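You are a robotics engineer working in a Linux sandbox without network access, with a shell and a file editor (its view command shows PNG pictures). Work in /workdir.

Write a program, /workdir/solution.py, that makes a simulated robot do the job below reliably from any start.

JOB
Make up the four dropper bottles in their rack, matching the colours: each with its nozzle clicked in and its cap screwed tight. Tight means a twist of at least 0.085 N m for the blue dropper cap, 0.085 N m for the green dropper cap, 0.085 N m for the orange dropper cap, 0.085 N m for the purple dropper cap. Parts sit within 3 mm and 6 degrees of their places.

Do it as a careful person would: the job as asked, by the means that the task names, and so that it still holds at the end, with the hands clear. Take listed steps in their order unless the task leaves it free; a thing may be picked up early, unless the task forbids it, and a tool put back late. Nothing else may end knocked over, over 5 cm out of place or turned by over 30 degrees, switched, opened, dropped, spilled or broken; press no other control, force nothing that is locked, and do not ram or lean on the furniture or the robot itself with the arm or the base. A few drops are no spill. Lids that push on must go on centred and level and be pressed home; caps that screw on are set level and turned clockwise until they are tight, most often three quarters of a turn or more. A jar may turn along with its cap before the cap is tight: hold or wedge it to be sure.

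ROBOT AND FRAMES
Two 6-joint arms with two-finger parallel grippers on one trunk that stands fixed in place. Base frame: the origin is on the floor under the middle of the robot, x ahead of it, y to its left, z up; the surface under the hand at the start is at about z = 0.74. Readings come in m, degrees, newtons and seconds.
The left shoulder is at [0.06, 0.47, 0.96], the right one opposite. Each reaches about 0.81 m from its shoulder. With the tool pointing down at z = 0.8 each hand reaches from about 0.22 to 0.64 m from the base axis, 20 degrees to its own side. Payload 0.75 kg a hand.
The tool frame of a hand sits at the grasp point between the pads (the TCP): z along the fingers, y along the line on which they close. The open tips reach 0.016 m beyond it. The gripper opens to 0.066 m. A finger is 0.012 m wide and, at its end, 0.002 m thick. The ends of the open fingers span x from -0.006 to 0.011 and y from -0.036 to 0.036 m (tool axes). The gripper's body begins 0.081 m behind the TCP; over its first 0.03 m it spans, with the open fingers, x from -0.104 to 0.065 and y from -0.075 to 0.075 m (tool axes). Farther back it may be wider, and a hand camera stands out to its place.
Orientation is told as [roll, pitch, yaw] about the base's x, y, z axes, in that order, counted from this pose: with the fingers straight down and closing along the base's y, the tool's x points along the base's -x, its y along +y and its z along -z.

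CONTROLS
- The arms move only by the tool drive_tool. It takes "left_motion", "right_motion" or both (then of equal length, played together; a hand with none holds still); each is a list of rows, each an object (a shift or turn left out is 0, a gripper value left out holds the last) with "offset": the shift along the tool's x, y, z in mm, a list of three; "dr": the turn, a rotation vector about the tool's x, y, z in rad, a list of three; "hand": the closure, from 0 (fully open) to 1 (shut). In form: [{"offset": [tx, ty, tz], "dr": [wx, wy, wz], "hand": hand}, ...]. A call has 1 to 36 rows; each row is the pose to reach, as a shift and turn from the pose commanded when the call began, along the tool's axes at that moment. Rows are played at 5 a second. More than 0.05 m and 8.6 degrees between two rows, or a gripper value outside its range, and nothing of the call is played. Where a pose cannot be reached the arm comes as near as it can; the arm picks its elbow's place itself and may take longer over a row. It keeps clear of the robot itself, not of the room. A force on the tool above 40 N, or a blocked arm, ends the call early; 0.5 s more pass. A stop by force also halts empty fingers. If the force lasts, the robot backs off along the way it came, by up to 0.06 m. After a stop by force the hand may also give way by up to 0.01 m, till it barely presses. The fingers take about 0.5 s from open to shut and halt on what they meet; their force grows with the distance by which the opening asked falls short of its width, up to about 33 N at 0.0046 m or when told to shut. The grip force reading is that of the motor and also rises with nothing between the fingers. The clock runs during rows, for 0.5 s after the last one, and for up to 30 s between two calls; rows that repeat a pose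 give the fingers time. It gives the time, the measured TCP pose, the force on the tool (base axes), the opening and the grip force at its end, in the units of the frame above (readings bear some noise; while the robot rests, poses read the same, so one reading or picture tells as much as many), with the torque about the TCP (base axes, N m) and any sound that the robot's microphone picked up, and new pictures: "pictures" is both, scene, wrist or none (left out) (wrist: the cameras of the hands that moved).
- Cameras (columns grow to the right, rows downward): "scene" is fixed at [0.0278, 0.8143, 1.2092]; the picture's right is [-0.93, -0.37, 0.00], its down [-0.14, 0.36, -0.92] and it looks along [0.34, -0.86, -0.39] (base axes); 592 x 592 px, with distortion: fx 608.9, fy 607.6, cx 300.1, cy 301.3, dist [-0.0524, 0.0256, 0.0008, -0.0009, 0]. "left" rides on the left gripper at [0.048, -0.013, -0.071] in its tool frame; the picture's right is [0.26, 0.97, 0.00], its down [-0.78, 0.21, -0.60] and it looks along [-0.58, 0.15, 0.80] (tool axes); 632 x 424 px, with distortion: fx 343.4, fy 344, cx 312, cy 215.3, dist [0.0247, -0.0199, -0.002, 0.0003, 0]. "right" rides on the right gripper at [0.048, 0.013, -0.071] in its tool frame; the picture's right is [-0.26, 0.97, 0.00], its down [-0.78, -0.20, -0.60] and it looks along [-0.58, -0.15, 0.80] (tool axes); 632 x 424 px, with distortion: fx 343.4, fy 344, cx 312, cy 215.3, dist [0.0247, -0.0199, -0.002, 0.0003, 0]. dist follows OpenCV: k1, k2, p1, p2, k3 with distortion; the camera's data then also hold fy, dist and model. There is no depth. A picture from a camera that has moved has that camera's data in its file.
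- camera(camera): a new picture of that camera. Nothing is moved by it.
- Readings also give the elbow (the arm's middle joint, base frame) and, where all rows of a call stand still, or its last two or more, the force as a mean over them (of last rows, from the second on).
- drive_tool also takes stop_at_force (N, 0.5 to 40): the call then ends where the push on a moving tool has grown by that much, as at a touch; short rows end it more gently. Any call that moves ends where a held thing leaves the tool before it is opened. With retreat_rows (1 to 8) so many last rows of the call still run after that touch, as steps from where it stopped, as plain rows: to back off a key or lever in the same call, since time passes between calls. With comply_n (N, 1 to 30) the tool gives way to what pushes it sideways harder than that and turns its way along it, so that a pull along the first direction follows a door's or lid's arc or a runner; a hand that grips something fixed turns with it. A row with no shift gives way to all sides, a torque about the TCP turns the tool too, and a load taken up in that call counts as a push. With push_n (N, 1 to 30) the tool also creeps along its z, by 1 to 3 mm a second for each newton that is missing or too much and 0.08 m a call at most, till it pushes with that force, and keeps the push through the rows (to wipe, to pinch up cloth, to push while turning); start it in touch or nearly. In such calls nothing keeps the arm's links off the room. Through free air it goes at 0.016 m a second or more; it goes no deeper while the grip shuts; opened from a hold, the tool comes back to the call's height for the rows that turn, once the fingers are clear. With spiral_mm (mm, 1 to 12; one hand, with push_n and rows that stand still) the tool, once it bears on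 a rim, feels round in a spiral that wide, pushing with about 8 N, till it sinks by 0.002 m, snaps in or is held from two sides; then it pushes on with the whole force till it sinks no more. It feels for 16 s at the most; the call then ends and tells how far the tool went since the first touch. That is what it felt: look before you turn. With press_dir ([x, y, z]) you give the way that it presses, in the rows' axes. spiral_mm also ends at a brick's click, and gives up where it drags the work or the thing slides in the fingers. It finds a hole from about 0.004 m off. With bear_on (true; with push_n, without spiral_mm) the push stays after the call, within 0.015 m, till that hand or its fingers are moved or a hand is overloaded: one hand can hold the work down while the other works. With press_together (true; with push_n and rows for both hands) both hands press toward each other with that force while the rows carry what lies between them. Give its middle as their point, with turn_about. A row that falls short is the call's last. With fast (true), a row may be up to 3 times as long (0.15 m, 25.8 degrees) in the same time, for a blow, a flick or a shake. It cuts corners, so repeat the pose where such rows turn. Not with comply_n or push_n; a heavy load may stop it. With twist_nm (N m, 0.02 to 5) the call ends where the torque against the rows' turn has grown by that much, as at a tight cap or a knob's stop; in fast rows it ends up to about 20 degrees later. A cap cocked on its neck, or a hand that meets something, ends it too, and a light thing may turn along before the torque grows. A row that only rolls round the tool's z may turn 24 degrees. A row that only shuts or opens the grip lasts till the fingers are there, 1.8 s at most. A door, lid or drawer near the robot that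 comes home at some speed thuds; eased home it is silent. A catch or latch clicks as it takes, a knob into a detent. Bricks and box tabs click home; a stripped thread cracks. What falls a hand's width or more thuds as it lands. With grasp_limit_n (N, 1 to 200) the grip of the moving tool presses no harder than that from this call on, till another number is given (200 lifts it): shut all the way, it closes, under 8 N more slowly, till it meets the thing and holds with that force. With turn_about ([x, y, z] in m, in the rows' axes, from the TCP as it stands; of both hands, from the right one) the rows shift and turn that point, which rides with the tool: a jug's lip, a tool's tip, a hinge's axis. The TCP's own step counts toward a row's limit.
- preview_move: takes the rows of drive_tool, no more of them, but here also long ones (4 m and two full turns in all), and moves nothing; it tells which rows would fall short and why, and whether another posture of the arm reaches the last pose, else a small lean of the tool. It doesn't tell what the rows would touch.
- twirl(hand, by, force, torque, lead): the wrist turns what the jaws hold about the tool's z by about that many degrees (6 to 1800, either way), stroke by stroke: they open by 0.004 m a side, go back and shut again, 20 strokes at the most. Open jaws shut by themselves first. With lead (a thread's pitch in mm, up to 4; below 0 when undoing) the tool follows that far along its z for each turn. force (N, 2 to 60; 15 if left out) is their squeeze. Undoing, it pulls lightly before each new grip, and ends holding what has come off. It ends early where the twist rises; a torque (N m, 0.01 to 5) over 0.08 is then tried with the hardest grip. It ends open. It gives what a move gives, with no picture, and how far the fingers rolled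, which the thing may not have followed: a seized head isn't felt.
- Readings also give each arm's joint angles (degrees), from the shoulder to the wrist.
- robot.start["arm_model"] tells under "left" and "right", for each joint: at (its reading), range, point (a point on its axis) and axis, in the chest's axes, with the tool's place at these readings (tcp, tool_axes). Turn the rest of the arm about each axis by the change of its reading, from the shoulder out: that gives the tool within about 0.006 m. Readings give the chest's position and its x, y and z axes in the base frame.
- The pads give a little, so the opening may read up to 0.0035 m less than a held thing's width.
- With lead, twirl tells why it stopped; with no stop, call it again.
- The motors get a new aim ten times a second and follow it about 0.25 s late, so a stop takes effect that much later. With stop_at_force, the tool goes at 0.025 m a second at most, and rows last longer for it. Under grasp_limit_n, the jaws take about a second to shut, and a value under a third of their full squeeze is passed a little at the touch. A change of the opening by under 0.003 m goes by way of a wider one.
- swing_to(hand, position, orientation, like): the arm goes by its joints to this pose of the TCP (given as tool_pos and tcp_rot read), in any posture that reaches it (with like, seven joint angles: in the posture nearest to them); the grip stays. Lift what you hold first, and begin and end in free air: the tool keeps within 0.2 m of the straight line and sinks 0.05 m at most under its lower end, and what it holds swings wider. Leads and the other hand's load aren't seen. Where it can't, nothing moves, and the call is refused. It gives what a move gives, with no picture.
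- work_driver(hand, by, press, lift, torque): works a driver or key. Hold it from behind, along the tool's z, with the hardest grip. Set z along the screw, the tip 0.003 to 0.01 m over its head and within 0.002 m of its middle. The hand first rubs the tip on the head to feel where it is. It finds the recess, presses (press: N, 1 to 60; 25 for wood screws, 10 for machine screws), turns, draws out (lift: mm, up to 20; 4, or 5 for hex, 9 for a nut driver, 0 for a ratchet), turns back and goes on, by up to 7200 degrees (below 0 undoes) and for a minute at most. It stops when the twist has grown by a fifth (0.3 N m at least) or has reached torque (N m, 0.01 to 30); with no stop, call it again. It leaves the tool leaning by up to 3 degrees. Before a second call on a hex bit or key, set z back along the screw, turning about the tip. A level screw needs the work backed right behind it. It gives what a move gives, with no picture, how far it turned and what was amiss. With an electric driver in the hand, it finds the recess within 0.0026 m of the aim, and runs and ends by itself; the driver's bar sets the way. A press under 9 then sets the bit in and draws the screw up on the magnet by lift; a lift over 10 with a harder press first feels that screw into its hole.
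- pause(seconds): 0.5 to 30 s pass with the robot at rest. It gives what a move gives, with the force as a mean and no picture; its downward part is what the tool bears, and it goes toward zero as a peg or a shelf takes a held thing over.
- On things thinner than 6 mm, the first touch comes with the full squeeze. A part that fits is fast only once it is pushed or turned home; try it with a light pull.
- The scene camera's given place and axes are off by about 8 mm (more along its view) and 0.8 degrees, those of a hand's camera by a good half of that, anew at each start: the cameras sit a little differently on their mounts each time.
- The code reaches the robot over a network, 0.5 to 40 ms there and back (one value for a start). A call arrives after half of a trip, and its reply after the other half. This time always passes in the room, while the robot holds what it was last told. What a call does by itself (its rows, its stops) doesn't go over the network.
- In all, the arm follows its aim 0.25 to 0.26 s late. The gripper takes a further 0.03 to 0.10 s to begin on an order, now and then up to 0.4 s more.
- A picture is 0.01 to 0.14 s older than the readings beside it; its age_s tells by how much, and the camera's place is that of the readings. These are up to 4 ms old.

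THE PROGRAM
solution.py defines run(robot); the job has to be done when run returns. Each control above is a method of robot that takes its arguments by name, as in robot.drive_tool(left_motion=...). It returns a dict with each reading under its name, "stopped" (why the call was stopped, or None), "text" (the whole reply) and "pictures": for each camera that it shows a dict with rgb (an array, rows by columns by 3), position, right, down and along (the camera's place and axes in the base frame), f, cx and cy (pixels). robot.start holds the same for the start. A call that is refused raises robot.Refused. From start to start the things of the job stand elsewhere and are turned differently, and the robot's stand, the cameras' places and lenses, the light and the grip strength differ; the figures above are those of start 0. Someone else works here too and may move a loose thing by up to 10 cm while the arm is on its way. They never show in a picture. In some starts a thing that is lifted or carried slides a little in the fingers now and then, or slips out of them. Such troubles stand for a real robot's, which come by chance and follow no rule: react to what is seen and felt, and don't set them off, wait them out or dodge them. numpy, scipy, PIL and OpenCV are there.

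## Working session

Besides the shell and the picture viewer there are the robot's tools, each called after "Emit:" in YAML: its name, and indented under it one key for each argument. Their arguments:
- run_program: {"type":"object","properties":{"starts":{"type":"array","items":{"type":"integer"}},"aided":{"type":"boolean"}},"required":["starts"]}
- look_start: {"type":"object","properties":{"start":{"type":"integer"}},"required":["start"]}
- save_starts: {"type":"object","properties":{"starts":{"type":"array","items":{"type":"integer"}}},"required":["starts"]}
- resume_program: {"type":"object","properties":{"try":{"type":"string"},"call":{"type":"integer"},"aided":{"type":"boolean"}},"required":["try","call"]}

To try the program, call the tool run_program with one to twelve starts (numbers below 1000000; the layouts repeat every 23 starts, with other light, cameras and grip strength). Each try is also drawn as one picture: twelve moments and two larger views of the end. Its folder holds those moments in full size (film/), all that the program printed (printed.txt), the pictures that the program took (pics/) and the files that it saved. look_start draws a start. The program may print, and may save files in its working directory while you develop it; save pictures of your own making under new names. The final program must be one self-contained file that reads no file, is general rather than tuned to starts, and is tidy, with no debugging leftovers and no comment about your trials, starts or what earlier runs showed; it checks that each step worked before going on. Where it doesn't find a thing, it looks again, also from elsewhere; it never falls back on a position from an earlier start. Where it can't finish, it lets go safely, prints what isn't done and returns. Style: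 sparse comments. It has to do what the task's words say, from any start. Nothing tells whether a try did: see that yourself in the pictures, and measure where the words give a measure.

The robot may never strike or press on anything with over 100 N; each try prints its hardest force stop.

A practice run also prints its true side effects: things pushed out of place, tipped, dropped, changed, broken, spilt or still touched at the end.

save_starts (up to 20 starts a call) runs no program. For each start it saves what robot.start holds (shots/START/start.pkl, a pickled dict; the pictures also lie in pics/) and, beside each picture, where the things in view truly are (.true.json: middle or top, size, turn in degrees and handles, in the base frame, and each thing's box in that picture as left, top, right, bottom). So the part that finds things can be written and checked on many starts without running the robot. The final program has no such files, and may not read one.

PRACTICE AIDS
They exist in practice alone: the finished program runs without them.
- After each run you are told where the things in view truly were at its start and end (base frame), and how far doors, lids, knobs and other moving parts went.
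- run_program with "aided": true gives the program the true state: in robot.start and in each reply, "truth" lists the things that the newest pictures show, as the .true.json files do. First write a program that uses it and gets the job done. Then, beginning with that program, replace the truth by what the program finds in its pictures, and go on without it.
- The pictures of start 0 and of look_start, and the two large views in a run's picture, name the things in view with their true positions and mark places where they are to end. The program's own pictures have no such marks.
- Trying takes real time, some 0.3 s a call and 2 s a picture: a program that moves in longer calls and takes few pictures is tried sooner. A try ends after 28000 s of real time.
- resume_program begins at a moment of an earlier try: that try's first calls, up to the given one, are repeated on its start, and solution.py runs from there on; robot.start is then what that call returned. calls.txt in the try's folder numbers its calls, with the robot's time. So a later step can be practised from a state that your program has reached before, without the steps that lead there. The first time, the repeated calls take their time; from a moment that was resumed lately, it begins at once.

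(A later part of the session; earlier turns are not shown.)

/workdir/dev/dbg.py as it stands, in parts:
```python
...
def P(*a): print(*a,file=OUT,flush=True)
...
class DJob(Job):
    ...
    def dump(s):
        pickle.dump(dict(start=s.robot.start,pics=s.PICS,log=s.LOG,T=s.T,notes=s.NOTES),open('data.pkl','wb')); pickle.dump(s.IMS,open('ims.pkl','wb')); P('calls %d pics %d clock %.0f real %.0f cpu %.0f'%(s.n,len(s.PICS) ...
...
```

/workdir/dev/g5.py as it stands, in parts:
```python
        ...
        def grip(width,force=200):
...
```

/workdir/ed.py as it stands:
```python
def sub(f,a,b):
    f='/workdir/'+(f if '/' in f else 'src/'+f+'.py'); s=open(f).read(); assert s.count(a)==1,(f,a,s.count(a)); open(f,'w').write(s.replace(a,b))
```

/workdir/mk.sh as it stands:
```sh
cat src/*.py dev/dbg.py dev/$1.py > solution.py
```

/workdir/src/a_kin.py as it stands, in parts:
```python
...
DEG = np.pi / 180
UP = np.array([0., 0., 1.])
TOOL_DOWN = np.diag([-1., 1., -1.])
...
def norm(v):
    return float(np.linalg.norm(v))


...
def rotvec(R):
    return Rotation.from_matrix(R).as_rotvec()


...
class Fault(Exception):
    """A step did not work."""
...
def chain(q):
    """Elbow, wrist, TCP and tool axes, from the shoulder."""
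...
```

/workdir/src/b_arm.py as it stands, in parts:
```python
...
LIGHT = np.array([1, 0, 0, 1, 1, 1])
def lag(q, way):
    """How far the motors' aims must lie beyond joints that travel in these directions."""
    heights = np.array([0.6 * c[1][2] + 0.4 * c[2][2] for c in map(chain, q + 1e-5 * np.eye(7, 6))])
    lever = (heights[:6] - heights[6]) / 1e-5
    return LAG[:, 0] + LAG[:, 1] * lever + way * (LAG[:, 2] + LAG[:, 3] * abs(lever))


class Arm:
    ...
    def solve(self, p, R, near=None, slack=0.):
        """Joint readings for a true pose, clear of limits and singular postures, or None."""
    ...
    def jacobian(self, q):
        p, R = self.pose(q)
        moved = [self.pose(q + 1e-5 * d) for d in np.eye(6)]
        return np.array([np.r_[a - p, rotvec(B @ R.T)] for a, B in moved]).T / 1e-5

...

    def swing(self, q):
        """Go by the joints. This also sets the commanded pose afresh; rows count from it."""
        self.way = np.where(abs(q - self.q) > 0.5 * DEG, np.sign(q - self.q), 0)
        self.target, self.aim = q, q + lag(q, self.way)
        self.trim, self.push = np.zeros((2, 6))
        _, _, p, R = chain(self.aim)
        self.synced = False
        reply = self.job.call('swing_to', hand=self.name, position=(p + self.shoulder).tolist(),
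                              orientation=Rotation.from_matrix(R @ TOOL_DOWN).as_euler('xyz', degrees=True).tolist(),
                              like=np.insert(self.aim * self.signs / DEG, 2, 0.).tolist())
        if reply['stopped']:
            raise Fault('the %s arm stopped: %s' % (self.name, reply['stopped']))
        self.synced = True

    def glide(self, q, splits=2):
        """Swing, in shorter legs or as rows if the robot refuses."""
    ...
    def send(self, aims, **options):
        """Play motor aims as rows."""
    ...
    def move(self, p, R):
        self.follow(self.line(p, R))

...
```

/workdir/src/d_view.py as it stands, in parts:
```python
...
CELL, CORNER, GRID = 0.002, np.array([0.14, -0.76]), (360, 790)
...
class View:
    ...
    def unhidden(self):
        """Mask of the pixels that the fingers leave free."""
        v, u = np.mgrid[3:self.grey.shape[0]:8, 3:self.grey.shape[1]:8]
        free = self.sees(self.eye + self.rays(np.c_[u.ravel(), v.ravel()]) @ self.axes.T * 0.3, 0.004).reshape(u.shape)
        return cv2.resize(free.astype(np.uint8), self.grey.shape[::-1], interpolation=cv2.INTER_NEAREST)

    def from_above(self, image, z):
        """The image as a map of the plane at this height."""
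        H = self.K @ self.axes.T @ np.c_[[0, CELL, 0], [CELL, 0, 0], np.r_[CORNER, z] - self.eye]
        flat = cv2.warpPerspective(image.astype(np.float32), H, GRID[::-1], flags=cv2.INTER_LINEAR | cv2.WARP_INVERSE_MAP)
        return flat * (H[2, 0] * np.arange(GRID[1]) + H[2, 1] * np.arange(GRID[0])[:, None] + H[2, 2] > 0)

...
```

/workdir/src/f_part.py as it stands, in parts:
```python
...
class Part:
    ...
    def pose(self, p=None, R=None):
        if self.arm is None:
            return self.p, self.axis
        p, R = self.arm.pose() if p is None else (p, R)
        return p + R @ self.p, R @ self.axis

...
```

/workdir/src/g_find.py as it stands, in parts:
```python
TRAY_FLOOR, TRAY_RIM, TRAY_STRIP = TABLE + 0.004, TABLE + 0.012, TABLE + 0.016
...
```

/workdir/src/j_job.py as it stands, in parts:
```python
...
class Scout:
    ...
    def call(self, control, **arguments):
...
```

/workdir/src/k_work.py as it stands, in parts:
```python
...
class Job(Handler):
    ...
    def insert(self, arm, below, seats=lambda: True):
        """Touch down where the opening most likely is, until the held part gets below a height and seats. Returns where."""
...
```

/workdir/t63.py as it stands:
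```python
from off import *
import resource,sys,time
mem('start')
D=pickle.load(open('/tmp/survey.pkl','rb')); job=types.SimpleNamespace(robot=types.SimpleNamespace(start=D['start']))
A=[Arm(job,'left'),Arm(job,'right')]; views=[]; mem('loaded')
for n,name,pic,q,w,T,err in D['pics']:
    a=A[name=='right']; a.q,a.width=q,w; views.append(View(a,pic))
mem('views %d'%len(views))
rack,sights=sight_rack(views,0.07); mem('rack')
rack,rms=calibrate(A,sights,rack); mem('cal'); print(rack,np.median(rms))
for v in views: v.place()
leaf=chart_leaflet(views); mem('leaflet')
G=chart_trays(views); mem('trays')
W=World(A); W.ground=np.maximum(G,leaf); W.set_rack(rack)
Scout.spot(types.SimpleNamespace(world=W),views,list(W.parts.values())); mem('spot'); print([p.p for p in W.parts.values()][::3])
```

```bash
cd /workdir && cat ed.py off.py && python - <<'E'
from ed import sub
sub('d_view', """            self.tints[colour] = along, (purity > 2.5).astype(np.uint8)
""", """            self.tints = {colour: (along, (purity > 2.5).astype(np.uint8))}
""")
sub('g_find', """    maps = []
    for view in views:
        free = view.unhidden()
        flat = view.from_above(view.grey / np.percentile(view.grey[free > 0], 70), TRAY_RIM)
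        maps.append(np.where(view.from_above(free, TRAY_RIM) > 0.99, flat, np.inf))
    maps = np.sort(maps, axis=0)
""", """    maps = np.empty((len(views), *GRID), np.float16)
    for i, view in enumerate(views):
        free = view.unhidden()
        flat = view.from_above(view.grey / np.percentile(view.grey[free > 0], 70), TRAY_RIM)
        maps[i] = np.where(view.from_above(free, TRAY_RIM) > 0.99, flat, np.inf)
    maps.sort(axis=0)
""")
E
python t63.py
```

```text
def sub(f,a,b):
    f='/workdir/'+(f if '/' in f else 'src/'+f+'.py'); s=open(f).read(); assert s.count(a)==1,(f,a,s.count(a)); open(f,'w').write(s.replace(a,b))
import types,pickle,glob; DBG=0
exec(''.join(open(f).read() for f in sorted(glob.glob('/workdir/src/*.py'))))
np.set_printoptions(precision=2,suppress=True,linewidth=170)
st=pickle.load(open('/workdir/shots/4/start.pkl','rb'))
job=types.SimpleNamespace(robot=types.SimpleNamespace(start=st)); L,Rr=Arm(job,'left'),Arm(job,'right')
def load(run,cal=False):
    D=pickle.load(open(run+'/data.pkl','rb')); job=types.SimpleNamespace(robot=types.SimpleNamespace(start=D['start']))
    A=[Arm(job,'left'),Arm(job,'right')]; V=[]
    for n,name,pic,q,w,T,err in D['pics']:
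        a=A[name=='right']; a.q,a.width=q,w
        if cal: a.set_errors(err)
        v=View(a,pic); v.n=n; v.T=T; v.rgb=cv2.undistort(pic['rgb'],v.K,np.asarray(pic['dist'],float)); V.append(v)
    D['n0']=D['pics'][0][0]-1-next(i for i,l in enumerate(D['log']) if l[0]=='camera')
    return D,A,V
def overlay(v,part,p,axis,size=300,half=None):
    c=v.project(p); half=half or (part.height*0.75+0.004)*v.K[0,0]/((p-v.eye)@v.axes[:,2]); k=size/2/half
    im=cv2.warpAffine(v.rgb[...,::-1].copy(),np.array([[k,0,size/2-k*c[0]],[0,k,size/2-k*c[1]]]),(size,size),flags=cv2.INTER_CUBIC)
    for col,pts,uv,n in part.outline(v,p,axis):
        s=v.sees(pts,0.0004,part); o=v.edges(col,uv,n,2)
        for u,nn,ss,oo in zip(uv,n,s,o):
            cv2.circle(im,tuple(int(x) for x in ((u-c)*k+size/2)*4),4,(0,255,255) if ss and abs(oo)<1 else (0,0,255) if ss else (255,255,0),-1,cv2.LINE_AA,2)
    return im
def state(file):
    S=pickle.load(open(file,'rb')); job=types.SimpleNamespace(robot=types.SimpleNamespace(start=S['start'])); A=[Arm(job,'left'),Arm(job,'right')]; W=World(A)
    for a,d in zip(A,S['arms']): a.__dict__.update(d)
    for k,d in S['parts'].items():
        p=W.parts[k]; p.__dict__.update({x:y for x,y in d.items() if x in('p','axis','lost','placed','tight','faults')})
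        if d.get('top'): p.top=W.parts[d['top'],k[1]]
    W.ground=S['ground']; W.set_rack(S['rack']); return W
start now 107 peak 107 cpu 1
loaded now 133 peak 133 cpu 1
views 32 now 273 peak 273 cpu 1
rack now 307 peak 307 cpu 3
cal now 309 peak 309 cpu 8
[0.41 0.09 2.91] 0.22413464728241783
leaflet now 344 peak 385 cpu 11
trays now 359 peak 385 cpu 11
spot now 360 peak 385 cpu 16
[array([0.42, 0.48, 0.78]), array([0.66, 0.39, 0.77]), array([ 0.29, -0.33,  0.75]), array([ 0.29, -0.09,  0.76])]
```

```bash
cd /workdir && ls runs/044_start73 runs/043_start73 && cat runs/044_start73/out.txt && cat runs/044_start73/calls.txt | tail -30 && cat cl.py
```

```text
runs/043_start73:
calls.txt
data.pkl
film
film.png
ims.pkl
n1025.pkl
n1122.pkl
n113.pkl
n1229.pkl
n145.pkl
n177.pkl
n226.pkl
n257.pkl
n291.pkl
n330.pkl
n370.pkl
n411.pkl
n441.pkl
n519.pkl
n631.pkl
n696.pkl
n756.pkl
n907.pkl
out.txt
pics
printed.txt
solution.py

runs/044_start73:
calls.txt
film
film.png
out.txt
pics
printed.txt
solution.py
rows1 [ 0.13  0.24 -0.31  0.02  0.22 -0.15]
   (0, 0) [ 0.   -0.09  0.74  0.29 -0.3  -0.23] [14.  13.7  0.4] 1.1
   (0.8, 0.2) [ 0.01  0.03 -0.08 -0.12  0.04 -0.02] [-5.6 -4.1 -0.5] 1.0
   (-0.8, -0.2) [-0.01 -0.61  0.55  0.03 -0.31 -0.15] [20.8 19.7 -0.1] 1.0
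   (0.8, 0.2) [-0.01 -0.09  0.39 -0.02 -0.18 -0.02] [-2.9 -2.4  1.1] 0.9
   (-0.8, -0.2) [ 0.01  0.1  -0.76 -0.05  0.46  0.08] [ 0.2  0.3 -3.6] 0.9
   (1.3, 0) [-0.02  0.8  -0.23 -0.17  0.1   0.16] [-17.  -16.1  -3.4] 1.0
   (1.3, 0) [-0.01  0.03 -0.05 -0.    0.02  0.  ] [-11.6 -10.8  -1.9] 0.9
   (-1.0, 0) [ 0.01 -0.08 -0.62 -0.09  0.64  0.09] [ 1.3  1.9 -6.7] 0.9
   (-1, 0) [ 0.01  0.13 -0.3  -0.03  0.16  0.07] [ 2.1  1.9 -5.5] 0.9
rows6 [ 0.15  0.02  0.11 -0.15  0.04  0.21]
   (0, 0) [-0.01 -0.06  0.09  0.01  0.15 -0.12] [-6.1 -5.6 -2.4] 1.9
   (0.8, 0.2) [-0.03  0.01  0.08  0.02 -0.07 -0.06] [-4.4 -3.7  1.8] 1.9
   (-0.8, -0.2) [-0.    0.01 -0.08 -0.15 -0.25  0.35] [ 5.7  4.7 -2.8] 2.0
   (0.8, 0.2) [ 0.01  0.09 -0.11  0.11  0.29 -0.39] [-13.4 -11.9  -1.2] 1.9
   (-0.8, -0.2) [-0.02 -0.13  0.19 -0.01 -0.45  0.08] [ 7.6  6.1 -4.4] 1.9
   (1.3, 0) [-0.01  0.02  0.6   0.03 -0.23  0.03] [2.5 2.8 4.9] 2.0
   (1.3, 0) [-0.    0.02  0.    0.06  0.06 -0.04] [1.7 2.3 2.4] 1.9
   (-1.0, 0) [ 0.04 -0.48  0.13 -0.12  0.05  0.12] [ 9.8 10.4 -4.2] 1.9
   (-1, 0) [-0.02 -0.12  0.09  0.04 -0.1  -0.01] [10.3  9.2 -4.2] 2.0
ramp [ 0.12  0.03  0.52 -0.05 -0.31  0.09]
   (0, 0) [ 0.    0.18 -0.    0.06  0.29  0.07] [ 5.   4.8 -2.2] 1.5
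   (0.8, 0.2) [-0.01 -0.06  0.16  0.03 -0.28 -0.13] [7.2 6.3 2.7] 1.5
   (-0.8, -0.2) [-0.01 -0.13 -0.02 -0.1   0.   -0.01] [12.1 12.3 -2. ] 1.6
   (0.8, 0.2) [ 0.    0.01  0.13  0.02 -0.13 -0.05] [-0.3  0.1  1.6] 1.5
   (-0.8, -0.2) [-0.02  0.05 -0.66 -0.    0.12  0.12] [13.5 12.9 -0.4] 1.5
   (1.3, 0) [ 0.02  0.09  0.88  0.04 -0.44 -0.08] [-9.1 -7.2  0.7] 1.5
   (1.3, 0) [-0.01 -0.02  0.09  0.01 -0.07 -0.04] [-8.1 -6.4  0.5] 1.6
   (-1.0, 0) [ 0.01  0.07 -0.93 -0.21  0.84  0.17] [ 1.4  0.5 -6.2] 1.5
   (-1, 0) [-0.04  0.08 -0.31  0.02  0.26 -0.06] [ 6.8  5.8 -4. ] 1.5
swing [ 0.09 -0.2   0.12  0.04 -0.29 -0.07]
   (0, 0) [ 0.   -0.09 -0.01 -0.12  0.33  0.14] [-10.6 -11.5  -5.7] 0.7
   (0.8, 0.2) [-0.02  0.08 -0.26 -0.   -0.01 -0.04] [-7.  -6.6  0.6] 0.8
   (-0.8, -0.2) [ 0.01 -0.01  0.04 -0.02 -0.08 -0.08] [ 1.5  1.4 -4.7] 0.7
   (0.8, 0.2) [-0.02  0.01 -0.05  0.09 -0.01 -0.03] [3.6 4.1 3.4] 0.8
   (-0.8, -0.2) [-0.02 -0.01  0.    0.12  0.18 -0.06] [-1.1 -1.2 -4.7] 0.7
   (1.3, 0) [ 0.04  0.31  0.31  0.01 -0.49 -0.09] [-7.4 -6.2  0.5] 0.8
   (1.3, 0) [-0.    0.15 -0.08 -0.02  0.07 -0.03] [-9.7 -9.4 -0.4] 0.7
   (-1.0, 0) [-0.   -0.03 -0.24  0.02  0.51 -0.03] [ 2.5  2.5 -6.5] 0.8
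   (-1, 0) [ 0.01 -0.18  0.15  0.03 -0.11  0.02] [ 1.7  2.2 -6.8] 0.7
rows1 [ 0.03 -0.12  0.03  0.21 -0.01 -0.31]
   (0, 0) [ 0.02  0.07  0.08  0.23 -0.14 -0.11] [ 9.4 12.5 -0.4] 0.9
   (0.8, 0.2) [-0.01 -0.    0.02  0.01  0.08 -0.02] [-1.6 -0.2 -0.4] 0.9
   (-0.8, -0.2) [ 0.01  0.04 -0.12 -0.39  0.08  0.12] [ 8.5  9.7 -5. ] 0.9
   (0.8, 0.2) [-0.01  0.03 -0.06  0.08  0.33 -0.  ] [1.2 0.1 1.2] 1.0
   (-0.8, -0.2) [ 0.02 -0.02  0.02  0.11 -0.49  0.07] [ 5.7  7.1 -4.9] 0.9
   (1.3, 0) [-0.02  0.36  0.05  0.08  0.38 -0.23] [-11.3 -12.9   0.8] 0.9
   (1.3, 0) [-0.01  0.02 -0.03  0.01  0.01 -0.01] [-10.2 -13.6   0.4] 1.0
   (-1.0, 0) [ 0.01 -0.37 -0.02  0.24 -0.02 -0.12] [ 6.1  8.4 -4.6] 0.9
   (-1, 0) [-0.01 -0.03  0.01  0.01 -0.07 -0.02] [ 5.9  7.8 -3.9] 0.9
rows6 [ 0.03 -0.09  0.03 -0.03 -0.14  0.05]
   (0, 0) [-0.03  0.03  0.14  0.29 -0.07 -0.19] [11.  13.1 -1.2] 1.9
   (0.8, 0.2) [-0.01 -0.    0.02  0.02  0.08 -0.02] [-0.2 -0.1  0.4] 1.9
   (-0.8, -0.2) [ 0.12 -0.03 -0.12 -0.59  0.05  0.52] [ 7.2  8.1 -5.9] 2.0
   (0.8, 0.2) [ 0.02 -0.03 -0.08 -0.03  0.22  0.04] [-6.2 -7.1  2. ] 1.9
   (-0.8, -0.2) [-0.   -0.05 -0.02 -0.12 -0.14 -0.05] [ 1.1  1.3 -4.8] 1.9
   (1.3, 0) [-0.01  0.37 -0.03  0.45 -0.15 -0.32] [-3.5 -4.4  2. ] 1.9
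   (1.3, 0) [-0.01  0.06 -0.06  0.01  0.1  -0.01] [-4.4 -4.1  2.6] 2.0
   (-1.0, 0) [ 0.   -0.43  0.04 -0.   -0.01 -0.22] [ 8.5 11.  -4.6] 1.9
   (-1, 0) [ 0.01 -0.03 -0.01 -0.01 -0.06  0.01] [ 8.5 10.2 -4.4] 1.9
ramp [ 0.08 -0.17  0.04  0.41 -0.17 -0.37]
   (0, 0) [-0.02  0.02  0.14  0.21  0.04 -0.19] [ 2.9  3.5 -2.5] 1.5
   (0.8, 0.2) [ 0.02  0.02 -0.07 -0.02  0.15  0.03] [-6.4 -5.4  0.5] 1.5
   (-0.8, -0.2) [-0.   -0.01 -0.15  0.07 -0.04  0.01] [ 2.8  4.9 -3.8] 1.6
   (0.8, 0.2) [ 0.01 -0.03  0.23 -0.07 -0.4  -0.01] [5.2 5.3 2.6] 1.5
   (-0.8, -0.2) [-0.   -0.02 -0.06 -0.19  0.28 -0.07] [-0.2 -0.9 -5.6] 1.5
   (1.3, 0) [ 0.01  0.03  0.02  0.18 -0.25  0.08] [2.  1.3 4.5] 1.5
   (1.3, 0) [ 0.    0.04 -0.04 -0.    0.1   0.  ] [2.2 0.7 4. ] 1.6
   (-1.0, 0) [-0.04 -0.5   0.14  0.06  0.07 -0.31] [10.  11.1 -3.8] 1.5
   (-1, 0) [ 0.   -0.03 -0.04 -0.    0.07  0.  ] [ 8.9 10.6 -5. ] 1.5
swing [ 0.09  0.07  0.03 -0.18  0.1   0.14]
   (0, 0) [-0.   -0.01 -0.03  0.06 -0.06  0.02] [4.7 6.2 0.8] 0.7
   (0.8, 0.2) [0. 0. 0. 0. 0. 0.] [2.4 3.2 1.7] 0.8
   (-0.8, -0.2) [-0.02  0.02 -0.05  0.15  0.23 -0.22] [-0.2 -1.1 -6.3] 0.7
   (0.8, 0.2) [-0.   -0.05  0.09  0.07 -0.04  0.02] [-5.  -7.4  1.1] 0.8
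   (-0.8, -0.2) [-0.02  0.01 -0.01 -0.17 -0.29 -0.09] [ 9.  10.3 -4.8] 0.7
   (1.3, 0) [ 0.04  0.3   0.    0.14 -0.01  0.14] [-3.1 -3.3  3.2] 0.8
   (1.3, 0) [ 0.   0.   0.1 -0.  -0.1  0. ] [-1.5 -3.1  3.1] 0.7
   (-1.0, 0) [-0.05 -0.16 -0.11 -0.12  0.27 -0.16] [ 6.   6.5 -5.8] 0.8
   (-1, 0) [ 0.03 -0.1  -0.03 -0.03  0.03  0.05] [ 5.7  7.  -6.6] 0.7
63 76.2 s drive_tool
64 78.2 s drive_tool
65 80.1 s drive_tool
66 82.0 s drive_tool
67 83.9 s drive_tool
68 85.9 s drive_tool
69 87.8 s drive_tool
70 89.7 s drive_tool
71 90.5 s swing_to
72 91.4 s swing_to
73 92.9 s drive_tool
74 94.4 s drive_tool
75 96.0 s drive_tool
76 97.5 s drive_tool
77 99.0 s drive_tool
78 100.5 s drive_tool
79 102.1 s drive_tool
80 103.6 s drive_tool
81 105.1 s drive_tool
82 105.9 s swing_to
83 106.8 s swing_to
84 107.5 s swing_to
85 108.3 s swing_to
86 109.0 s swing_to
87 109.8 s swing_to
88 110.5 s swing_to
89 111.3 s swing_to
90 112.0 s swing_to
91 112.8 s swing_to
92 113.5 s swing_to
from off import *
import sys
np.set_printoptions(precision=1,suppress=True,linewidth=200)
D=pickle.load(open(glob.glob('runs/%s/data.pkl'%sys.argv[1])[0],'rb')); n0=int(sys.argv[2]) if '-' not in sys.argv[2] else 0
for rng in [a for a in sys.argv[2:] if '-' in a]:
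    a,b=map(int,rng.split('-'))
    for n in range(a,b+1):
        what,kw,r,pre,q=D['log'][n-1-n0]
        if what in('pause','camera'): continue
        name=kw.get('hand') or ('left' if 'left_motion' in kw else 'right'); i=name=='right'
        tq=pre[i][3]
        print(n,what[:5],name[0],np.array(r[name+'_tool_pos'])*1e3,'q',q[i]/DEG,'tgt-q',(tq-q[i])/DEG,'F',np.array(r[name+'_contact_force']).round(),'w %.1f'%(r[name+'_grip_width']*1e3))
    print()
```

```bash
cd /workdir && grep -n -B4 -A3 FAULT runs/043_start73/out.txt runs/043_start89/out.txt | cut -c1-220
```

```text
runs/043_start73/out.txt-124-591 turn rel -53 bot y-148 t3 dz 44 [469.3  24.6 823.7]
runs/043_start73/out.txt-125-599 turn rel -59 bot y-172 t1 dz 44 [466.7  24.1 823.2]
runs/043_start73/out.txt-126-600 turn rel -69 bot y168 t1 dz 44 [468.3  25.4 822.6]
runs/043_start73/out.txt-127-601 turn rel -99 bot y167 t0 dz 43 [469.1  24.1 822.4]
runs/043_start73/out.txt:128:610 FAULT Blocked the right hand is held up @ settle < seat_cap < fetch < attempt
runs/043_start73/out.txt-129-631 stock blue bottle [465.1 138.7 779.9] 0.73 err [-0.9  2.7 -0.1] t0 y-99 
runs/043_start73/out.txt-130-631 stock green bottle [464.2  80.6 779.3] 0.70 err [ 0.2  2.6 -0.7] t0 y21 
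runs/043_start73/out.txt-131-631 stock orange bottle [465.   24.3 781.3] 0.68 err [0.  3.3 1.3] t0 y167 
--
runs/043_start89/out.txt-30-260 felt orange bottle [462.3 -63.7 793.5] 13.5 err [-1.7 -2.7 -0.5] t0 y-126 F 7
runs/043_start89/out.txt-31-273 felt orange bottle [466.9 -68.9 794.3] 14.3 err [-1.1 -2.9 -0.7] t5 y-127 F 8
runs/043_start89/out.txt-32-285 felt orange bottle [463.5 -63.5 794.2] 14.2 err [-1.5 -3.5 -0.8] t7 y-128 F 6
runs/043_start89/out.txt-33-297 felt orange bottle [461.3 -65.7 794.9] 14.9 err [-1.7 -2.7 -0.1] t7 y-127 F 7
runs/043_start89/out.txt:34:307 FAULT Blocked the left hand is held up @ settle < go_over < touch_down < insert < seat_bottle
runs/043_start89/out.txt-35-311 held orange bottle [461.4 -66.8 857.4] 0.79 err [-2.6 -2.8  0.4] t5 y-127 l loc [ 2.4 -0.8 12.1] lean 42/-0 w 28.5 F -7
runs/043_start89/out.txt-36-315 held orange bottle [466.6  19.8 801.9] 0.79 err [-2.4 -3.2 -0.1] t1 y-94 l loc [ 3.  -0.8 12. ] lean 43/-1 w 28.5 F -6
runs/043_start89/out.txt-37-349 stock blue bottle [579.9 -68.1 779.5] 0.73 err [-2.1 -3.1 -0.5] t0 y52 
--
runs/043_start89/out.txt-80--- 511 blue nozzle clock 676 real 2026
runs/043_start89/out.txt-81-518 hover blue nozzle [418.3  83.2 751.4] 0.92 err [-0.7 -0.8 -0.6] t0 y144 
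runs/043_start89/out.txt-82-528 pinch 13.6
runs/043_start89/out.txt-83-537 pinch 0.0
runs/043_start89/out.txt:84:538 FAULT Fault the blue nozzle is not in the fingers @ check_grip < close_on < pick < fetch < attempt
runs/043_start89/out.txt-85-560 stock blue bottle [579.5 -68.3 779.4] 0.74 err [-2.5 -3.3 -0.6] t0 y52 
runs/043_start89/out.txt-86-560 stock green bottle [521.5 -65.7 779.4] 0.70 err [-2.5 -2.7 -0.6] t0 y-161 
runs/043_start89/out.txt-87-560 stock orange bottle [462.7 -64.2 779.5] 0.77 err [-2.3 -2.2 -0.5] t0 y-113 
```

```bash
cd /workdir && python cl.py 043_start73 601-610; python cl.py 043_start89 250-307 518-538
```

```text
601 drive r [465.3  15.9 824.6] q [ 56.   59.   41.7 -20.4  66.4  56.4] tgt-q [ 0.5  0.  -0.1 -0.2  0.1  0.4] F [-3. -8.  7.] w 20.3
602 drive r [465.5  16.  824.7] q [ 55.9  59.1  41.4 -20.3  66.6  56.1] tgt-q [ 0.  -0.1  0.3 -0.1 -0.2  0.3] F [-4. -7. -0.] w 20.3
603 drive r [466.1  16.7 825.2] q [ 55.9  59.1  41.4 -20.2  66.3  56. ] tgt-q [ 0.1 -0.1  0.3 -0.2  0.1  0.4] F [-4. -6. -1.] w 31.8
604 drive r [464.6  16.1 823.5] q [ 44.5  58.7  42.5  20.4  65.7 -58. ] tgt-q [-0.1  0.2 -0.7 -0.1  0.6  0.1] F [-16. -16.   1.] w 31.8
605 drive r [464.6  16.2 823.6] q [ 44.5  58.6  42.6  20.5  65.6 -58. ] tgt-q [-0.1  0.2 -0.8 -0.2  0.7  0.2] F [-16. -15.   1.] w 31.8
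606 drive r [467.2  16.7 826.5] q [ 44.5  58.7  41.8  20.   65.8 -57.9] tgt-q [-0.1  0.2 -0.1  0.3  0.5 -0. ] F [16. 14. -4.] w 31.8
607 drive r [463.2  11.8 817.6] q [ 44.4  58.6  43.6  20.1  65.5 -58. ] tgt-q [-0.   0.3 -1.9  0.2  0.8  0.2] F [16. 16. -2.] w 31.8
608 drive r [467.8  17.2 829.3] q [ 44.4  58.2  42.5  20.4  65.1 -58. ] tgt-q [-0.   0.7 -0.8 -0.1  1.2  0.1] F [ 4.  2. -6.] w 31.8
609 drive r [463.6  12.8 819.7] q [ 44.4  58.1  44.4  20.5  64.6 -58.6] tgt-q [ 0.   0.8 -2.6 -0.2  1.6  0.7] F [5. 4. 3.] w 31.8
610 drive r [468.5  19.9 836.1] q [ 44.4  57.1  43.6  21.1  63.7 -58.6] tgt-q [-0.   1.8 -1.9 -0.8  2.5  0.7] F [ 3.  2. -6.] w 31.8

250 drive l [457.  -61.2 805. ] q [-53.6  53.   61.5   2.7  30.5   2.4] tgt-q [ 0.2 -0.3 -0.2 -0.5  0.3  0.5] F [-3.  5.  3.] w 28.5
251 drive l [456.4 -60.3 805.1] q [-53.6  52.9  61.6   2.6  30.8   2.6] tgt-q [ 0.1 -0.2 -0.3 -0.4 -0.   0.3] F [ 1. -2. -8.] w 28.5
252 drive l [458.5 -61.6 810.6] q [-53.5  52.5  61.5   2.6  30.6   2.8] tgt-q [ 0.1  0.1 -0.1 -0.5  0.2  0.1] F [ 3. -4. -7.] w 28.5
253 drive l [457.9 -61.7 811.1] q [-53.5  52.5  61.3   2.1  31.    3.2] tgt-q [ 0.1  0.2  0.   0.  -0.2 -0.3] F [-3.  3.  0.] w 28.5
254 drive l [459.  -60.1 804.2] q [-53.5  53.2  61.3   2.9  30.6   2.3] tgt-q [ 0.  -0.5  0.1 -0.7  0.2  0.5] F [-11.  13.   2.] w 28.5
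255 drive l [457.3 -59.7 804.3] q [-53.6  53.3  60.8   2.9  31.8   2.2] tgt-q [ 0.1 -0.6  0.5 -0.7 -1.1  0.7] F [ 1. -1. -7.] w 28.5
256 drive l [457.8 -62.4 811.2] q [-53.6  52.7  60.9   2.5  31.3   2.6] tgt-q [ 0.1  0.   0.4 -0.3 -0.5  0.2] F [ 10. -13.  -6.] w 28.5
257 drive l [457.7 -59.3 807.1] q [-53.6  52.7  61.7   3.2  30.9   2.4] tgt-q [ 0.1  0.  -0.3 -1.1 -0.1  0.5] F [ 2. -2.  5.] w 28.5
258 drive l [457.4 -60.2 808.6] q [-53.6  52.5  61.7   2.8  30.8   2.9] tgt-q [ 0.1  0.1 -0.3 -0.6 -0.1 -0. ] F [ 3. -3. -7.] w 28.5
259 drive l [456.8 -59.4 804.4] q [-53.6  52.9  61.6   2.9  30.9   2.8] tgt-q [ 0.  -0.4  0.  -0.1 -0.1  0.1] F [ 2. -3.  5.] w 28.5
260 drive l [456.9 -59.6 804. ] q [-53.6  53.   61.7   2.9  30.7   2.8] tgt-q [ 0.  -0.  -0.  -0.1  0.1  0.1] F [-0.  2.  7.] w 28.5
261 drive l [458.8 -61.2 816.6] q [-53.4  52.1  60.8   1.8  32.1   3.8] tgt-q [ 0.  -0.   0.  -0.2 -0.3 -0.1] F [ 1. -2. -8.] w 28.5
262 drive l [458.7 -62.2 807.1] q [-53.4  53.2  60.8   1.5  30.9   4.1] tgt-q [ 0.  -0.3  0.1  0.1  0.1 -0.3] F [ 0. -1.  4.] w 28.5
263 drive l [458.  -60.7 807.2] q [-53.4  53.   60.8   1.8  31.6   4. ] tgt-q [ 0.1 -0.1  0.1 -0.2 -0.6 -0.3] F [ 4. -5. -7.] w 28.5
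264 drive l [459.3 -62.6 811. ] q [-53.4  52.8  60.9   1.9  30.9   3.7] tgt-q [ 0.1  0.1  0.  -0.3  0.1  0. ] F [ 1. -3. -7.] w 28.5
265 drive l [458.6 -60.8 806.9] q [-53.3  53.2  60.6   1.6  31.7   4.2] tgt-q [-0.  -0.3  0.3  0.  -0.7 -0.4] F [-12.  14.   2.] w 28.5
266 drive l [459.5 -62.5 809. ] q [-53.4  53.1  60.6   1.7  31.1   3.6] tgt-q [ 0.  -0.2  0.3 -0.1 -0.1  0.2] F [  9. -12.  -7.] w 28.5
267 drive l [459.  -61.7 808.6] q [-53.4  53.1  60.6   1.7  31.4   3.5] tgt-q [ 0.  -0.2  0.3 -0.1 -0.4  0.2] F [-1.  0. -2.] w 28.5
268 drive l [459.  -62.1 808.9] q [-53.4  53.1  60.6   1.5  31.4   3.5] tgt-q [ 0.  -0.2  0.3  0.  -0.4  0.2] F [ 2. -2. -1.] w 28.5
269 drive l [458.  -59.8 802.1] q [-53.4  53.6  60.5   1.9  31.8   3.1] tgt-q [ 0.  -0.5  0.  -0.4 -0.4  0.4] F [-6.  9.  2.] w 28.5
270 drive l [458.2 -60.5 803.7] q [-53.4  53.6  60.2   1.7  32.1   3.3] tgt-q [-0.   0.   0.3  0.2 -0.3 -0.2] F [ 1. -2. -1.] w 28.5
271 drive l [461.5 -64.8 805.1] q [-53.5  53.6  60.9   2.8  28.9   2.2] tgt-q [ 0.   0.9  0.1 -0.7  0.3  0.7] F [-0.  2. 12.] w 28.5
272 drive l [461.6 -64.8 804.6] q [-53.4  53.7  60.9   2.   28.9   3.2] tgt-q [-0.1  0.8  0.2  0.1  0.3 -0.2] F [-9. 14. 19.] w 28.5
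273 drive l [461.1 -64.6 804.6] q [-53.4  53.7  60.8   2.   29.2   3.1] tgt-q [ 0.   0.   0.1  0.  -0.3  0. ] F [-7.  9.  8.] w 28.5
274 drive l [455.9 -57.6 814.8] q [-53.4  51.5  62.3   2.   31.7   3.1] tgt-q [ 0.1  0.5 -1.2 -0.1 -0.   0.2] F [ 4. -7. -6.] w 28.5
275 drive l [456.5 -59.1 805.6] q [-53.4  52.6  62.2   1.5  30.3   3.5] tgt-q [ 0.1  0.2 -1.   0.3  0.5 -0.1] F [-6.  8.  3.] w 28.5
276 drive l [459.3 -60.2 806.5] q [-53.3  53.   61.1   1.7  31.    3.5] tgt-q [-0.  -0.3  0.1  0.2 -0.1 -0.2] F [-10.  13.   3.] w 28.5
277 drive l [460.2 -59.9 809.8] q [-53.3  52.7  61.1   2.2  31.1   3.4] tgt-q [-0.   0.   0.1 -0.3 -0.3 -0.1] F [  9. -12.  -6.] w 28.5
278 drive l [460.8 -60.5 810.8] q [-53.3  52.6  61.4   2.2  30.5   3.5] tgt-q [-0.   0.2 -0.2 -0.3  0.3 -0.1] F [  9. -12.  -2.] w 28.5
279 drive l [460.2 -60.5 809.9] q [-53.3  52.6  61.5   2.   30.3   3.4] tgt-q [-0.   0.1 -0.3 -0.2  0.5 -0. ] F [ 1. -2.  3.] w 28.5
280 drive l [458.2 -59.  808.1] q [-53.3  52.6  61.4   1.9  31.3   3.4] tgt-q [ 0.   0.1 -0.2 -0.1 -0.5 -0.1] F [-4.  5. -2.] w 28.5
281 drive l [457.9 -63.1 810.5] q [-53.6  52.6  61.4   2.1  30.3   2.8] tgt-q [ 0.3  0.1 -0.2 -0.3  0.6  0.5] F [0. 1. 2.] w 28.5
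282 drive l [459.9 -61.1 811.8] q [-53.5  52.6  61.    2.9  31.2   3.4] tgt-q [ 0.2  0.1  0.2 -1.1 -0.4 -0. ] F [-1. -0. -0.] w 28.5
283 drive l [459.9 -61.5 809.9] q [-53.5  52.8  60.9   2.7  30.9   3.3] tgt-q [ 0.2 -0.1  0.2 -0.9 -0.1  0. ] F [-2.  2.  3.] w 28.5
284 drive l [458.  -59.2 804.7] q [-53.5  53.   61.6   2.6  30.8   3.6] tgt-q [-0.  -0.1 -0.6  0.1  0.1 -0.3] F [ 1. -3.  6.] w 28.5
285 drive l [458.1 -59.4 804.7] q [-53.5  53.   61.3   2.9  31.    3.4] tgt-q [ 0.  -0.1 -0.4 -0.1 -0.1 -0.1] F [-11.  13.   6.] w 28.5
286 drive l [456.7 -59.7 816.5] q [-53.3  51.6  61.8   0.8  31.6   4.9] tgt-q [-0.2  0.2 -0.5  0.7 -0.  -1. ] F [ 12. -17.  -6.] w 28.5
287 drive l [456.8 -57.8 807.7] q [-53.3  52.1  62.7   1.3  30.1   4.4] tgt-q [-0.2  0.5 -1.3  0.2  0.6 -0.5] F [ 0. -1.  5.] w 28.5
288 drive l [456.5 -57.9 805. ] q [-53.3  52.4  62.7   1.1  30.    4.4] tgt-q [-0.2  0.2 -1.2  0.3  0.7 -0.4] F [-10.  14.   4.] w 28.5
289 drive l [455.7 -62.8 807.4] q [-53.6  53.   60.8   1.2  31.5   4. ] tgt-q [ 0.1 -0.4  0.6  0.3 -0.7 -0.1] F [-10.  15.   3.] w 28.5
290 drive l [459.3 -59.3 811.1] q [-53.2  52.6  60.9   1.7  32.    3.8] tgt-q [-0.2  0.   0.6 -0.2 -1.3  0.1] F [ 10. -16.  -6.] w 28.5
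291 drive l [460.4 -61.7 811.6] q [-53.2  52.7  60.8   1.4  31.1   3.4] tgt-q [-0.2 -0.1  0.6  0.1 -0.4  0.5] F [-0.  1.  3.] w 28.5
292 drive l [456.3 -61.1 805.5] q [-53.4  53.2  60.8   1.   31.7   3.5] tgt-q [-0.1 -0.5  0.6  0.4 -1.   0.5] F [-8. 11.  4.] w 28.5
293 drive l [459.6 -60.8 808.4] q [-53.2  53.1  60.4   1.2  31.8   3.4] tgt-q [-0.3 -0.5  1.   0.2 -1.1  0.6] F [ 6. -9. -7.] w 28.5
294 drive l [459.  -60.7 810.9] q [-53.2  52.9  60.3   0.7  32.4   4. ] tgt-q [-0.3 -0.2  1.1  0.7 -1.6 -0. ] F [ 5. -6. -1.] w 28.5
295 drive l [456.7 -62.4 808.8] q [-53.4  53.   60.5   0.7  32.    3.7] tgt-q [-0.1 -0.4  1.   0.8 -1.3  0.3] F [-1.  0.  3.] w 28.5
296 drive l [455.7 -61.5 805.6] q [-53.4  53.2  60.5   0.7  32.1   3.4] tgt-q [ 0.  -0.2 -0.1 -0.  -0.1  0.3] F [ 5. -5.  6.] w 28.5
297 drive l [456.2 -61.3 805.3] q [-53.4  53.3  60.6   0.6  31.9   3.5] tgt-q [-0.  -0.  -0.2  0.   0.1  0.2] F [ 2. -2.  7.] w 28.5
298 drive l [456.3 -61.6 818. ] q [-53.6  51.5  61.9   2.1  31.2   2.8] tgt-q [ 0.1  0.4 -0.7  0.1  0.5 -0. ] F [ 13. -17.  -5.] w 28.5
299 drive l [456.1 -59.9 808.1] q [-53.6  52.4  62.2   2.7  30.5   2.4] tgt-q [ 0.1  0.4 -0.9 -0.5  0.3  0.4] F [0. 1. 3.] w 28.5
300 drive l [457.6 -60.  806.7] q [-53.6  52.4  62.5   2.9  29.4   2.3] tgt-q [ 0.   0.3 -1.3 -0.8  1.4  0.5] F [1. 1. 4.] w 28.5
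301 drive l [455.8 -62.2 812.5] q [-53.7  51.9  62.7   2.5  29.5   2.5] tgt-q [ 0.2  0.9 -1.4 -0.3  1.3  0.3] F [ 11. -15.  -6.] w 28.5
302 drive l [456.8 -62.5 812.3] q [-53.7  51.8  63.1   2.9  28.5   2.4] tgt-q [ 0.2  0.9 -1.8 -0.7  2.3  0.5] F [ 2. -4.  3.] w 28.5
303 drive l [455.8 -60.9 807.8] q [-53.7  52.1  63.2   2.9  28.6   2.5] tgt-q [ 0.2  0.6 -2.  -0.8  2.2  0.3] F [-7.  9.  2.] w 28.5
304 drive l [457.9 -63.2 817.2] q [-53.7  51.4  63.2   2.9  28.3   2.9] tgt-q [ 0.1  1.3 -1.9 -0.7  2.5 -0.1] F [ 10. -15.  -6.] w 28.5
305 drive l [458.  -62.6 814.6] q [-53.7  51.6  63.3   3.2  28.1   2.5] tgt-q [ 0.1  1.1 -2.  -1.   2.7  0.4] F [-2.  4.  4.] w 28.5
306 drive l [456.7 -61.4 808. ] q [-53.8  52.2  63.1   3.6  28.4   2.1] tgt-q [ 0.2  0.5 -1.8 -1.4  2.3  0.7] F [-7. 10.  3.] w 28.5
307 drive l [457.  -63.1 815.1] q [-53.8  51.6  63.1   3.2  28.5   2.3] tgt-q [ 0.2  1.1 -1.8 -1.   2.3  0.5] F [ 11. -15.  -7.] w 28.5

519 drive r [407.2  80.6 782.5] q [58.  52.6 67.5 -1.8 24.1  0.6] tgt-q [-0.   0.1 -0.2  0.5 -0.1 -0.7] F [ -8. -14.   4.] w 23.7
520 drive r [410.5  88.5 774.2] q [58.  55.2 64.2 -1.  24.5 -0.5] tgt-q [-0.   0.   0.1 -0.4 -0.   0.4] F [-10. -14.   4.] w 23.7
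521 drive r [411.5  90.3 772.3] q [58.  55.8 63.4 -1.  24.6 -0.5] tgt-q [-0.1 -0.2  0.3 -0.4 -0.   0.4] F [ -8. -14.   3.] w 23.7
522 drive r [411.5  87.9 770.7] q [57.9 55.8 63.3 -0.5 25.5 -1. ] tgt-q [ 0.1 -0.2  0.4 -0.8 -0.9  1. ] F [-5. -8. -1.] w 23.7
523 drive r [413.9  89.1 773.1] q [57.8 55.8 63.1 -1.3 25.1 -0.4] tgt-q [ 0.1 -0.2  0.7 -0.1 -0.5  0.4] F [ 2.  1. -5.] w 23.7
524 drive r [411.6  87.1 768.4] q [57.9 56.1 63.  -0.9 25.9 -0.4] tgt-q [ 0.1 -0.5  0.7 -0.5 -1.2  0.4] F [-4. -8.  4.] w 23.7
525 drive r [410.3  87.9 768.5] q [58.  56.1 62.9 -1.1 26.1  0.1] tgt-q [-0.1 -0.5  0.8 -0.2 -1.4 -0.2] F [ 4.  6. -7.] w 23.7
526 drive r [412.2  90.1 773.7] q [58.  55.7 63.  -1.5 25.3 -0.2] tgt-q [-0.1 -0.1  0.7  0.2 -0.7  0.2] F [ 6.  9. -7.] w 23.7
527 drive r [411.1  86.5 767.5] q [58.  56.1 63.  -1.5 26.1 -0.2] tgt-q [ 0.  -0.5  0.7  0.1 -1.5  0.1] F [ -6. -10.   5.] w 23.7
528 drive r [410.9  86.6 767.7] q [58.  56.1 62.9 -1.3 26.3 -0.4] tgt-q [-0.  -0.   0.1 -0.1 -0.2  0.2] F [0. 1. 0.] w 13.6
529 drive r [410.9  86.9 768.1] q [58.  56.1 62.9 -1.2 26.2 -0.6] tgt-q [ 0.   0.   0.1 -0.3 -0.1  0.4] F [-6. -9. -1.] w 23.0
530 drive r [412.4  88.6 771.6] q [57.9 56.1 62.4 -1.4 26.5  0.1] tgt-q [ 0.  -0.1  0.6  0.1 -0.1 -0.5] F [ 6. 11. -8.] w 23.0
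531 drive r [411.7  87.7 770.4] q [58.  56.1 62.5 -1.8 26.7  0.5] tgt-q [-0.1 -0.1  0.5  0.5 -0.3 -0.9] F [-2. -2.  3.] w 23.0
532 drive r [409.5  85.1 766.3] q [58.  56.3 62.5 -1.2 27.6 -0.4] tgt-q [-0.  -0.3  0.4 -0.2 -1.1 -0. ] F [ -9. -13.   4.] w 23.0
533 drive r [411.2  85.7 768. ] q [58.  56.2 62.5 -1.7 27.3 -0.2] tgt-q [ 0.  -0.2  0.5  0.4 -0.8 -0.2] F [ 3.  4. -7.] w 23.0
534 drive r [411.8  89.4 772.1] q [58.1 56.1 62.2 -1.8 26.6  0. ] tgt-q [-0.1 -0.1  0.7  0.4 -0.2 -0.4] F [ 8. 13. -7.] w 23.0
535 drive r [409.   85.1 765.4] q [58.1 56.4 62.3 -1.6 27.9 -1. ] tgt-q [-0.1 -0.4  0.6  0.3 -1.5  0.6] F [ -8. -12.   4.] w 23.0
536 drive r [412.3  86.2 767.9] q [58.1 56.3 62.3 -3.  27.1  0.4] tgt-q [-0.1 -0.4  0.6  1.6 -0.6 -0.8] F [ 4.  6. -6.] w 23.0
537 drive r [412.4  87.1 768.5] q [58.1 56.4 62.1 -2.9 27.2  0.6] tgt-q [-0.  -0.1  0.2 -0.  -0.1 -0.2] F [ 4.  5. -2.] w 0.0
538 drive r [412.5  87.3 768.8] q [58.1 56.4 62.1 -2.9 27.1  0.6] tgt-q [-0.  -0.   0.2 -0.   0.  -0.2] F [-3. -4. -2.] w 0.0
```

```bash
cd /workdir && python - <<'E'
from ed import sub
sub('b_arm', '''    def swing(self, q):
        """Go by the joints. This also sets the commanded pose afresh; rows count from it."""
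        self.way = np.where(abs(q - self.q) > 0.5 * DEG, np.sign(q - self.q), 0)
        self.target, self.aim = q, q + lag(q, self.way)
        self.trim, self.push = np.zeros((2, 6))
        _, _, p, R = chain(self.aim)
        self.synced = False
        reply = self.job.call('swing_to', hand=self.name, position=(p + self.shoulder).tolist(),
                              orientation=Rotation.from_matrix(R @ TOOL_DOWN).as_euler('xyz', degrees=True).tolist(),
                              like=np.insert(self.aim * self.signs / DEG, 2, 0.).tolist())
        if reply['stopped']:
            raise Fault('the %s arm stopped: %s' % (self.name, reply['stopped']))
        self.synced = True
''', '''    def steer(self, aim):
        """Give the motors an aim by the joints. This also sets the commanded pose afresh; rows count from it."""
        _, _, p, R = chain(aim)
        reply = self.job.call('swing_to', hand=self.name, position=(p + self.shoulder).tolist(),
                              orientation=Rotation.from_matrix(R @ TOOL_DOWN).as_euler('xyz', degrees=True).tolist(),
                              like=np.insert(aim * self.signs / DEG, 2, 0.).tolist())
        self.aim, self.synced = aim, not reply['stopped']
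        if reply['stopped']:
            self.target = self.q
            raise Fault('the %s arm stopped: %s' % (self.name, reply['stopped']))

    def swing(self, q):
        way = np.where(abs(q - self.q) > 0.5 * DEG, np.sign(q - self.q), 0)
        self.steer(q + lag(q, way))
        self.target, self.way = q, way
        self.trim, self.push = np.zeros((2, 6))

    def nudge(self, aim):
        """A small change of aim. By the joints it lands more truly than as a row."""
        try:
            self.steer(aim)
        except Refusal:
            self.send([aim])
''')
E
cat > dev/e8.py <<'E'
def settle2(self, p, R, point, mode, across=0.0005, up=0.0012, tries=8):
        self.move(p, R)
        goal = self.target; out=[]
        for k in range(tries + 1):
            a, A = self.pose()
            miss = p + R @ point - a - A @ point
            out.append(miss)
            coarse, high = k < 2 and (norm(miss[:2]) > 0.003 or norm(rotvec(R @ A.T)) > 1.2 * DEG), abs(miss[2]) > up
            if k == tries or self.force[2] > 15 or not coarse and not high and norm(miss[:2]) < across:
                break
            if coarse:
                step = goal - self.q
                step[abs(step) < np.array([.06, .08, .12, .2, .2, .4]) * DEG] = 0
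            else:
                J, n = self.jacobian(self.q), 2 + high
                J, ease = (J[:3] + np.cross(J[3:].T, A @ point).T)[:n], np.diag([.1, high, 0, 1, 1, 0])
                step = ease @ J.T @ np.linalg.solve(J @ ease @ J.T + 1e-4 * np.eye(n), miss[:n])
                step[abs(step) < np.array([.02, 0, 0, .04, .04, 0]) * DEG] = 0
            way = np.where(step == 0, self.way * LIGHT, np.sign(step))
            if mode[1]=='d': aim = np.where(way == self.way, self.aim + 0.8*step, self.q + 0.8*step + lag(self.q, 0.85*way))
            else: aim = np.where(way == self.way, self.aim + step, self.q + step + lag(self.q, way))
            self.way = way
            self.nudge(aim) if mode[0]=='s' else self.send([aim])
        self.target, self.trim = self.q, np.clip(self.aim - self.q - lag(self.q, self.way), -0.7 * DEG, 0.7 * DEG)
        return np.array(out)
def run(robot):
    J=DJob(robot); np.set_printoptions(precision=1); rng=np.random.default_rng(robot.start['left_tool_pos'][0].__hash__()%1000)
    for a in J.arms: a.glide(a.rest)
    arm=J.arms[1]; arm.grip(0.03); RES=[]
    try:
      for q in(np.array([44,50,42,20,66,-58.])*DEG,np.array([53,45,61,-2,31,0.])*DEG):
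        arm.glide(q-np.array([0,12,-10,0,0,0])*DEG); arm.swing(q); p,R=arm.pose(q)
        for mode in('r-','s-','sd'):
          t=time.time()
          for i in range(9):
            at=p+rng.normal(size=3)*[.002,.002,0]
            arm.move(at+0.008*UP,R); m=settle2(arm,at,R,np.array([0,0,.03]),mode); RES.append((q,mode,m))
          mm=[r[2] for r in RES[-9:]]
          P('%.0f'%(q[2]/DEG),mode,'n',[len(m)-1 for m in mm],'end xy',np.array([norm(m[-1,:2]) for m in mm])*1e3,'z',np.array([m[-1,2] for m in mm])*1e3,'low',np.array([m[:,2].max() for m in mm])*1e3,'t %.0f'%(time.time()-t))
    except Exception: P(traceback.format_exc()[-620:])
    pickle.dump(RES,open('res.pkl','wb')); J.dump()
E
sh mk.sh e8
```

```text
(no output)
```

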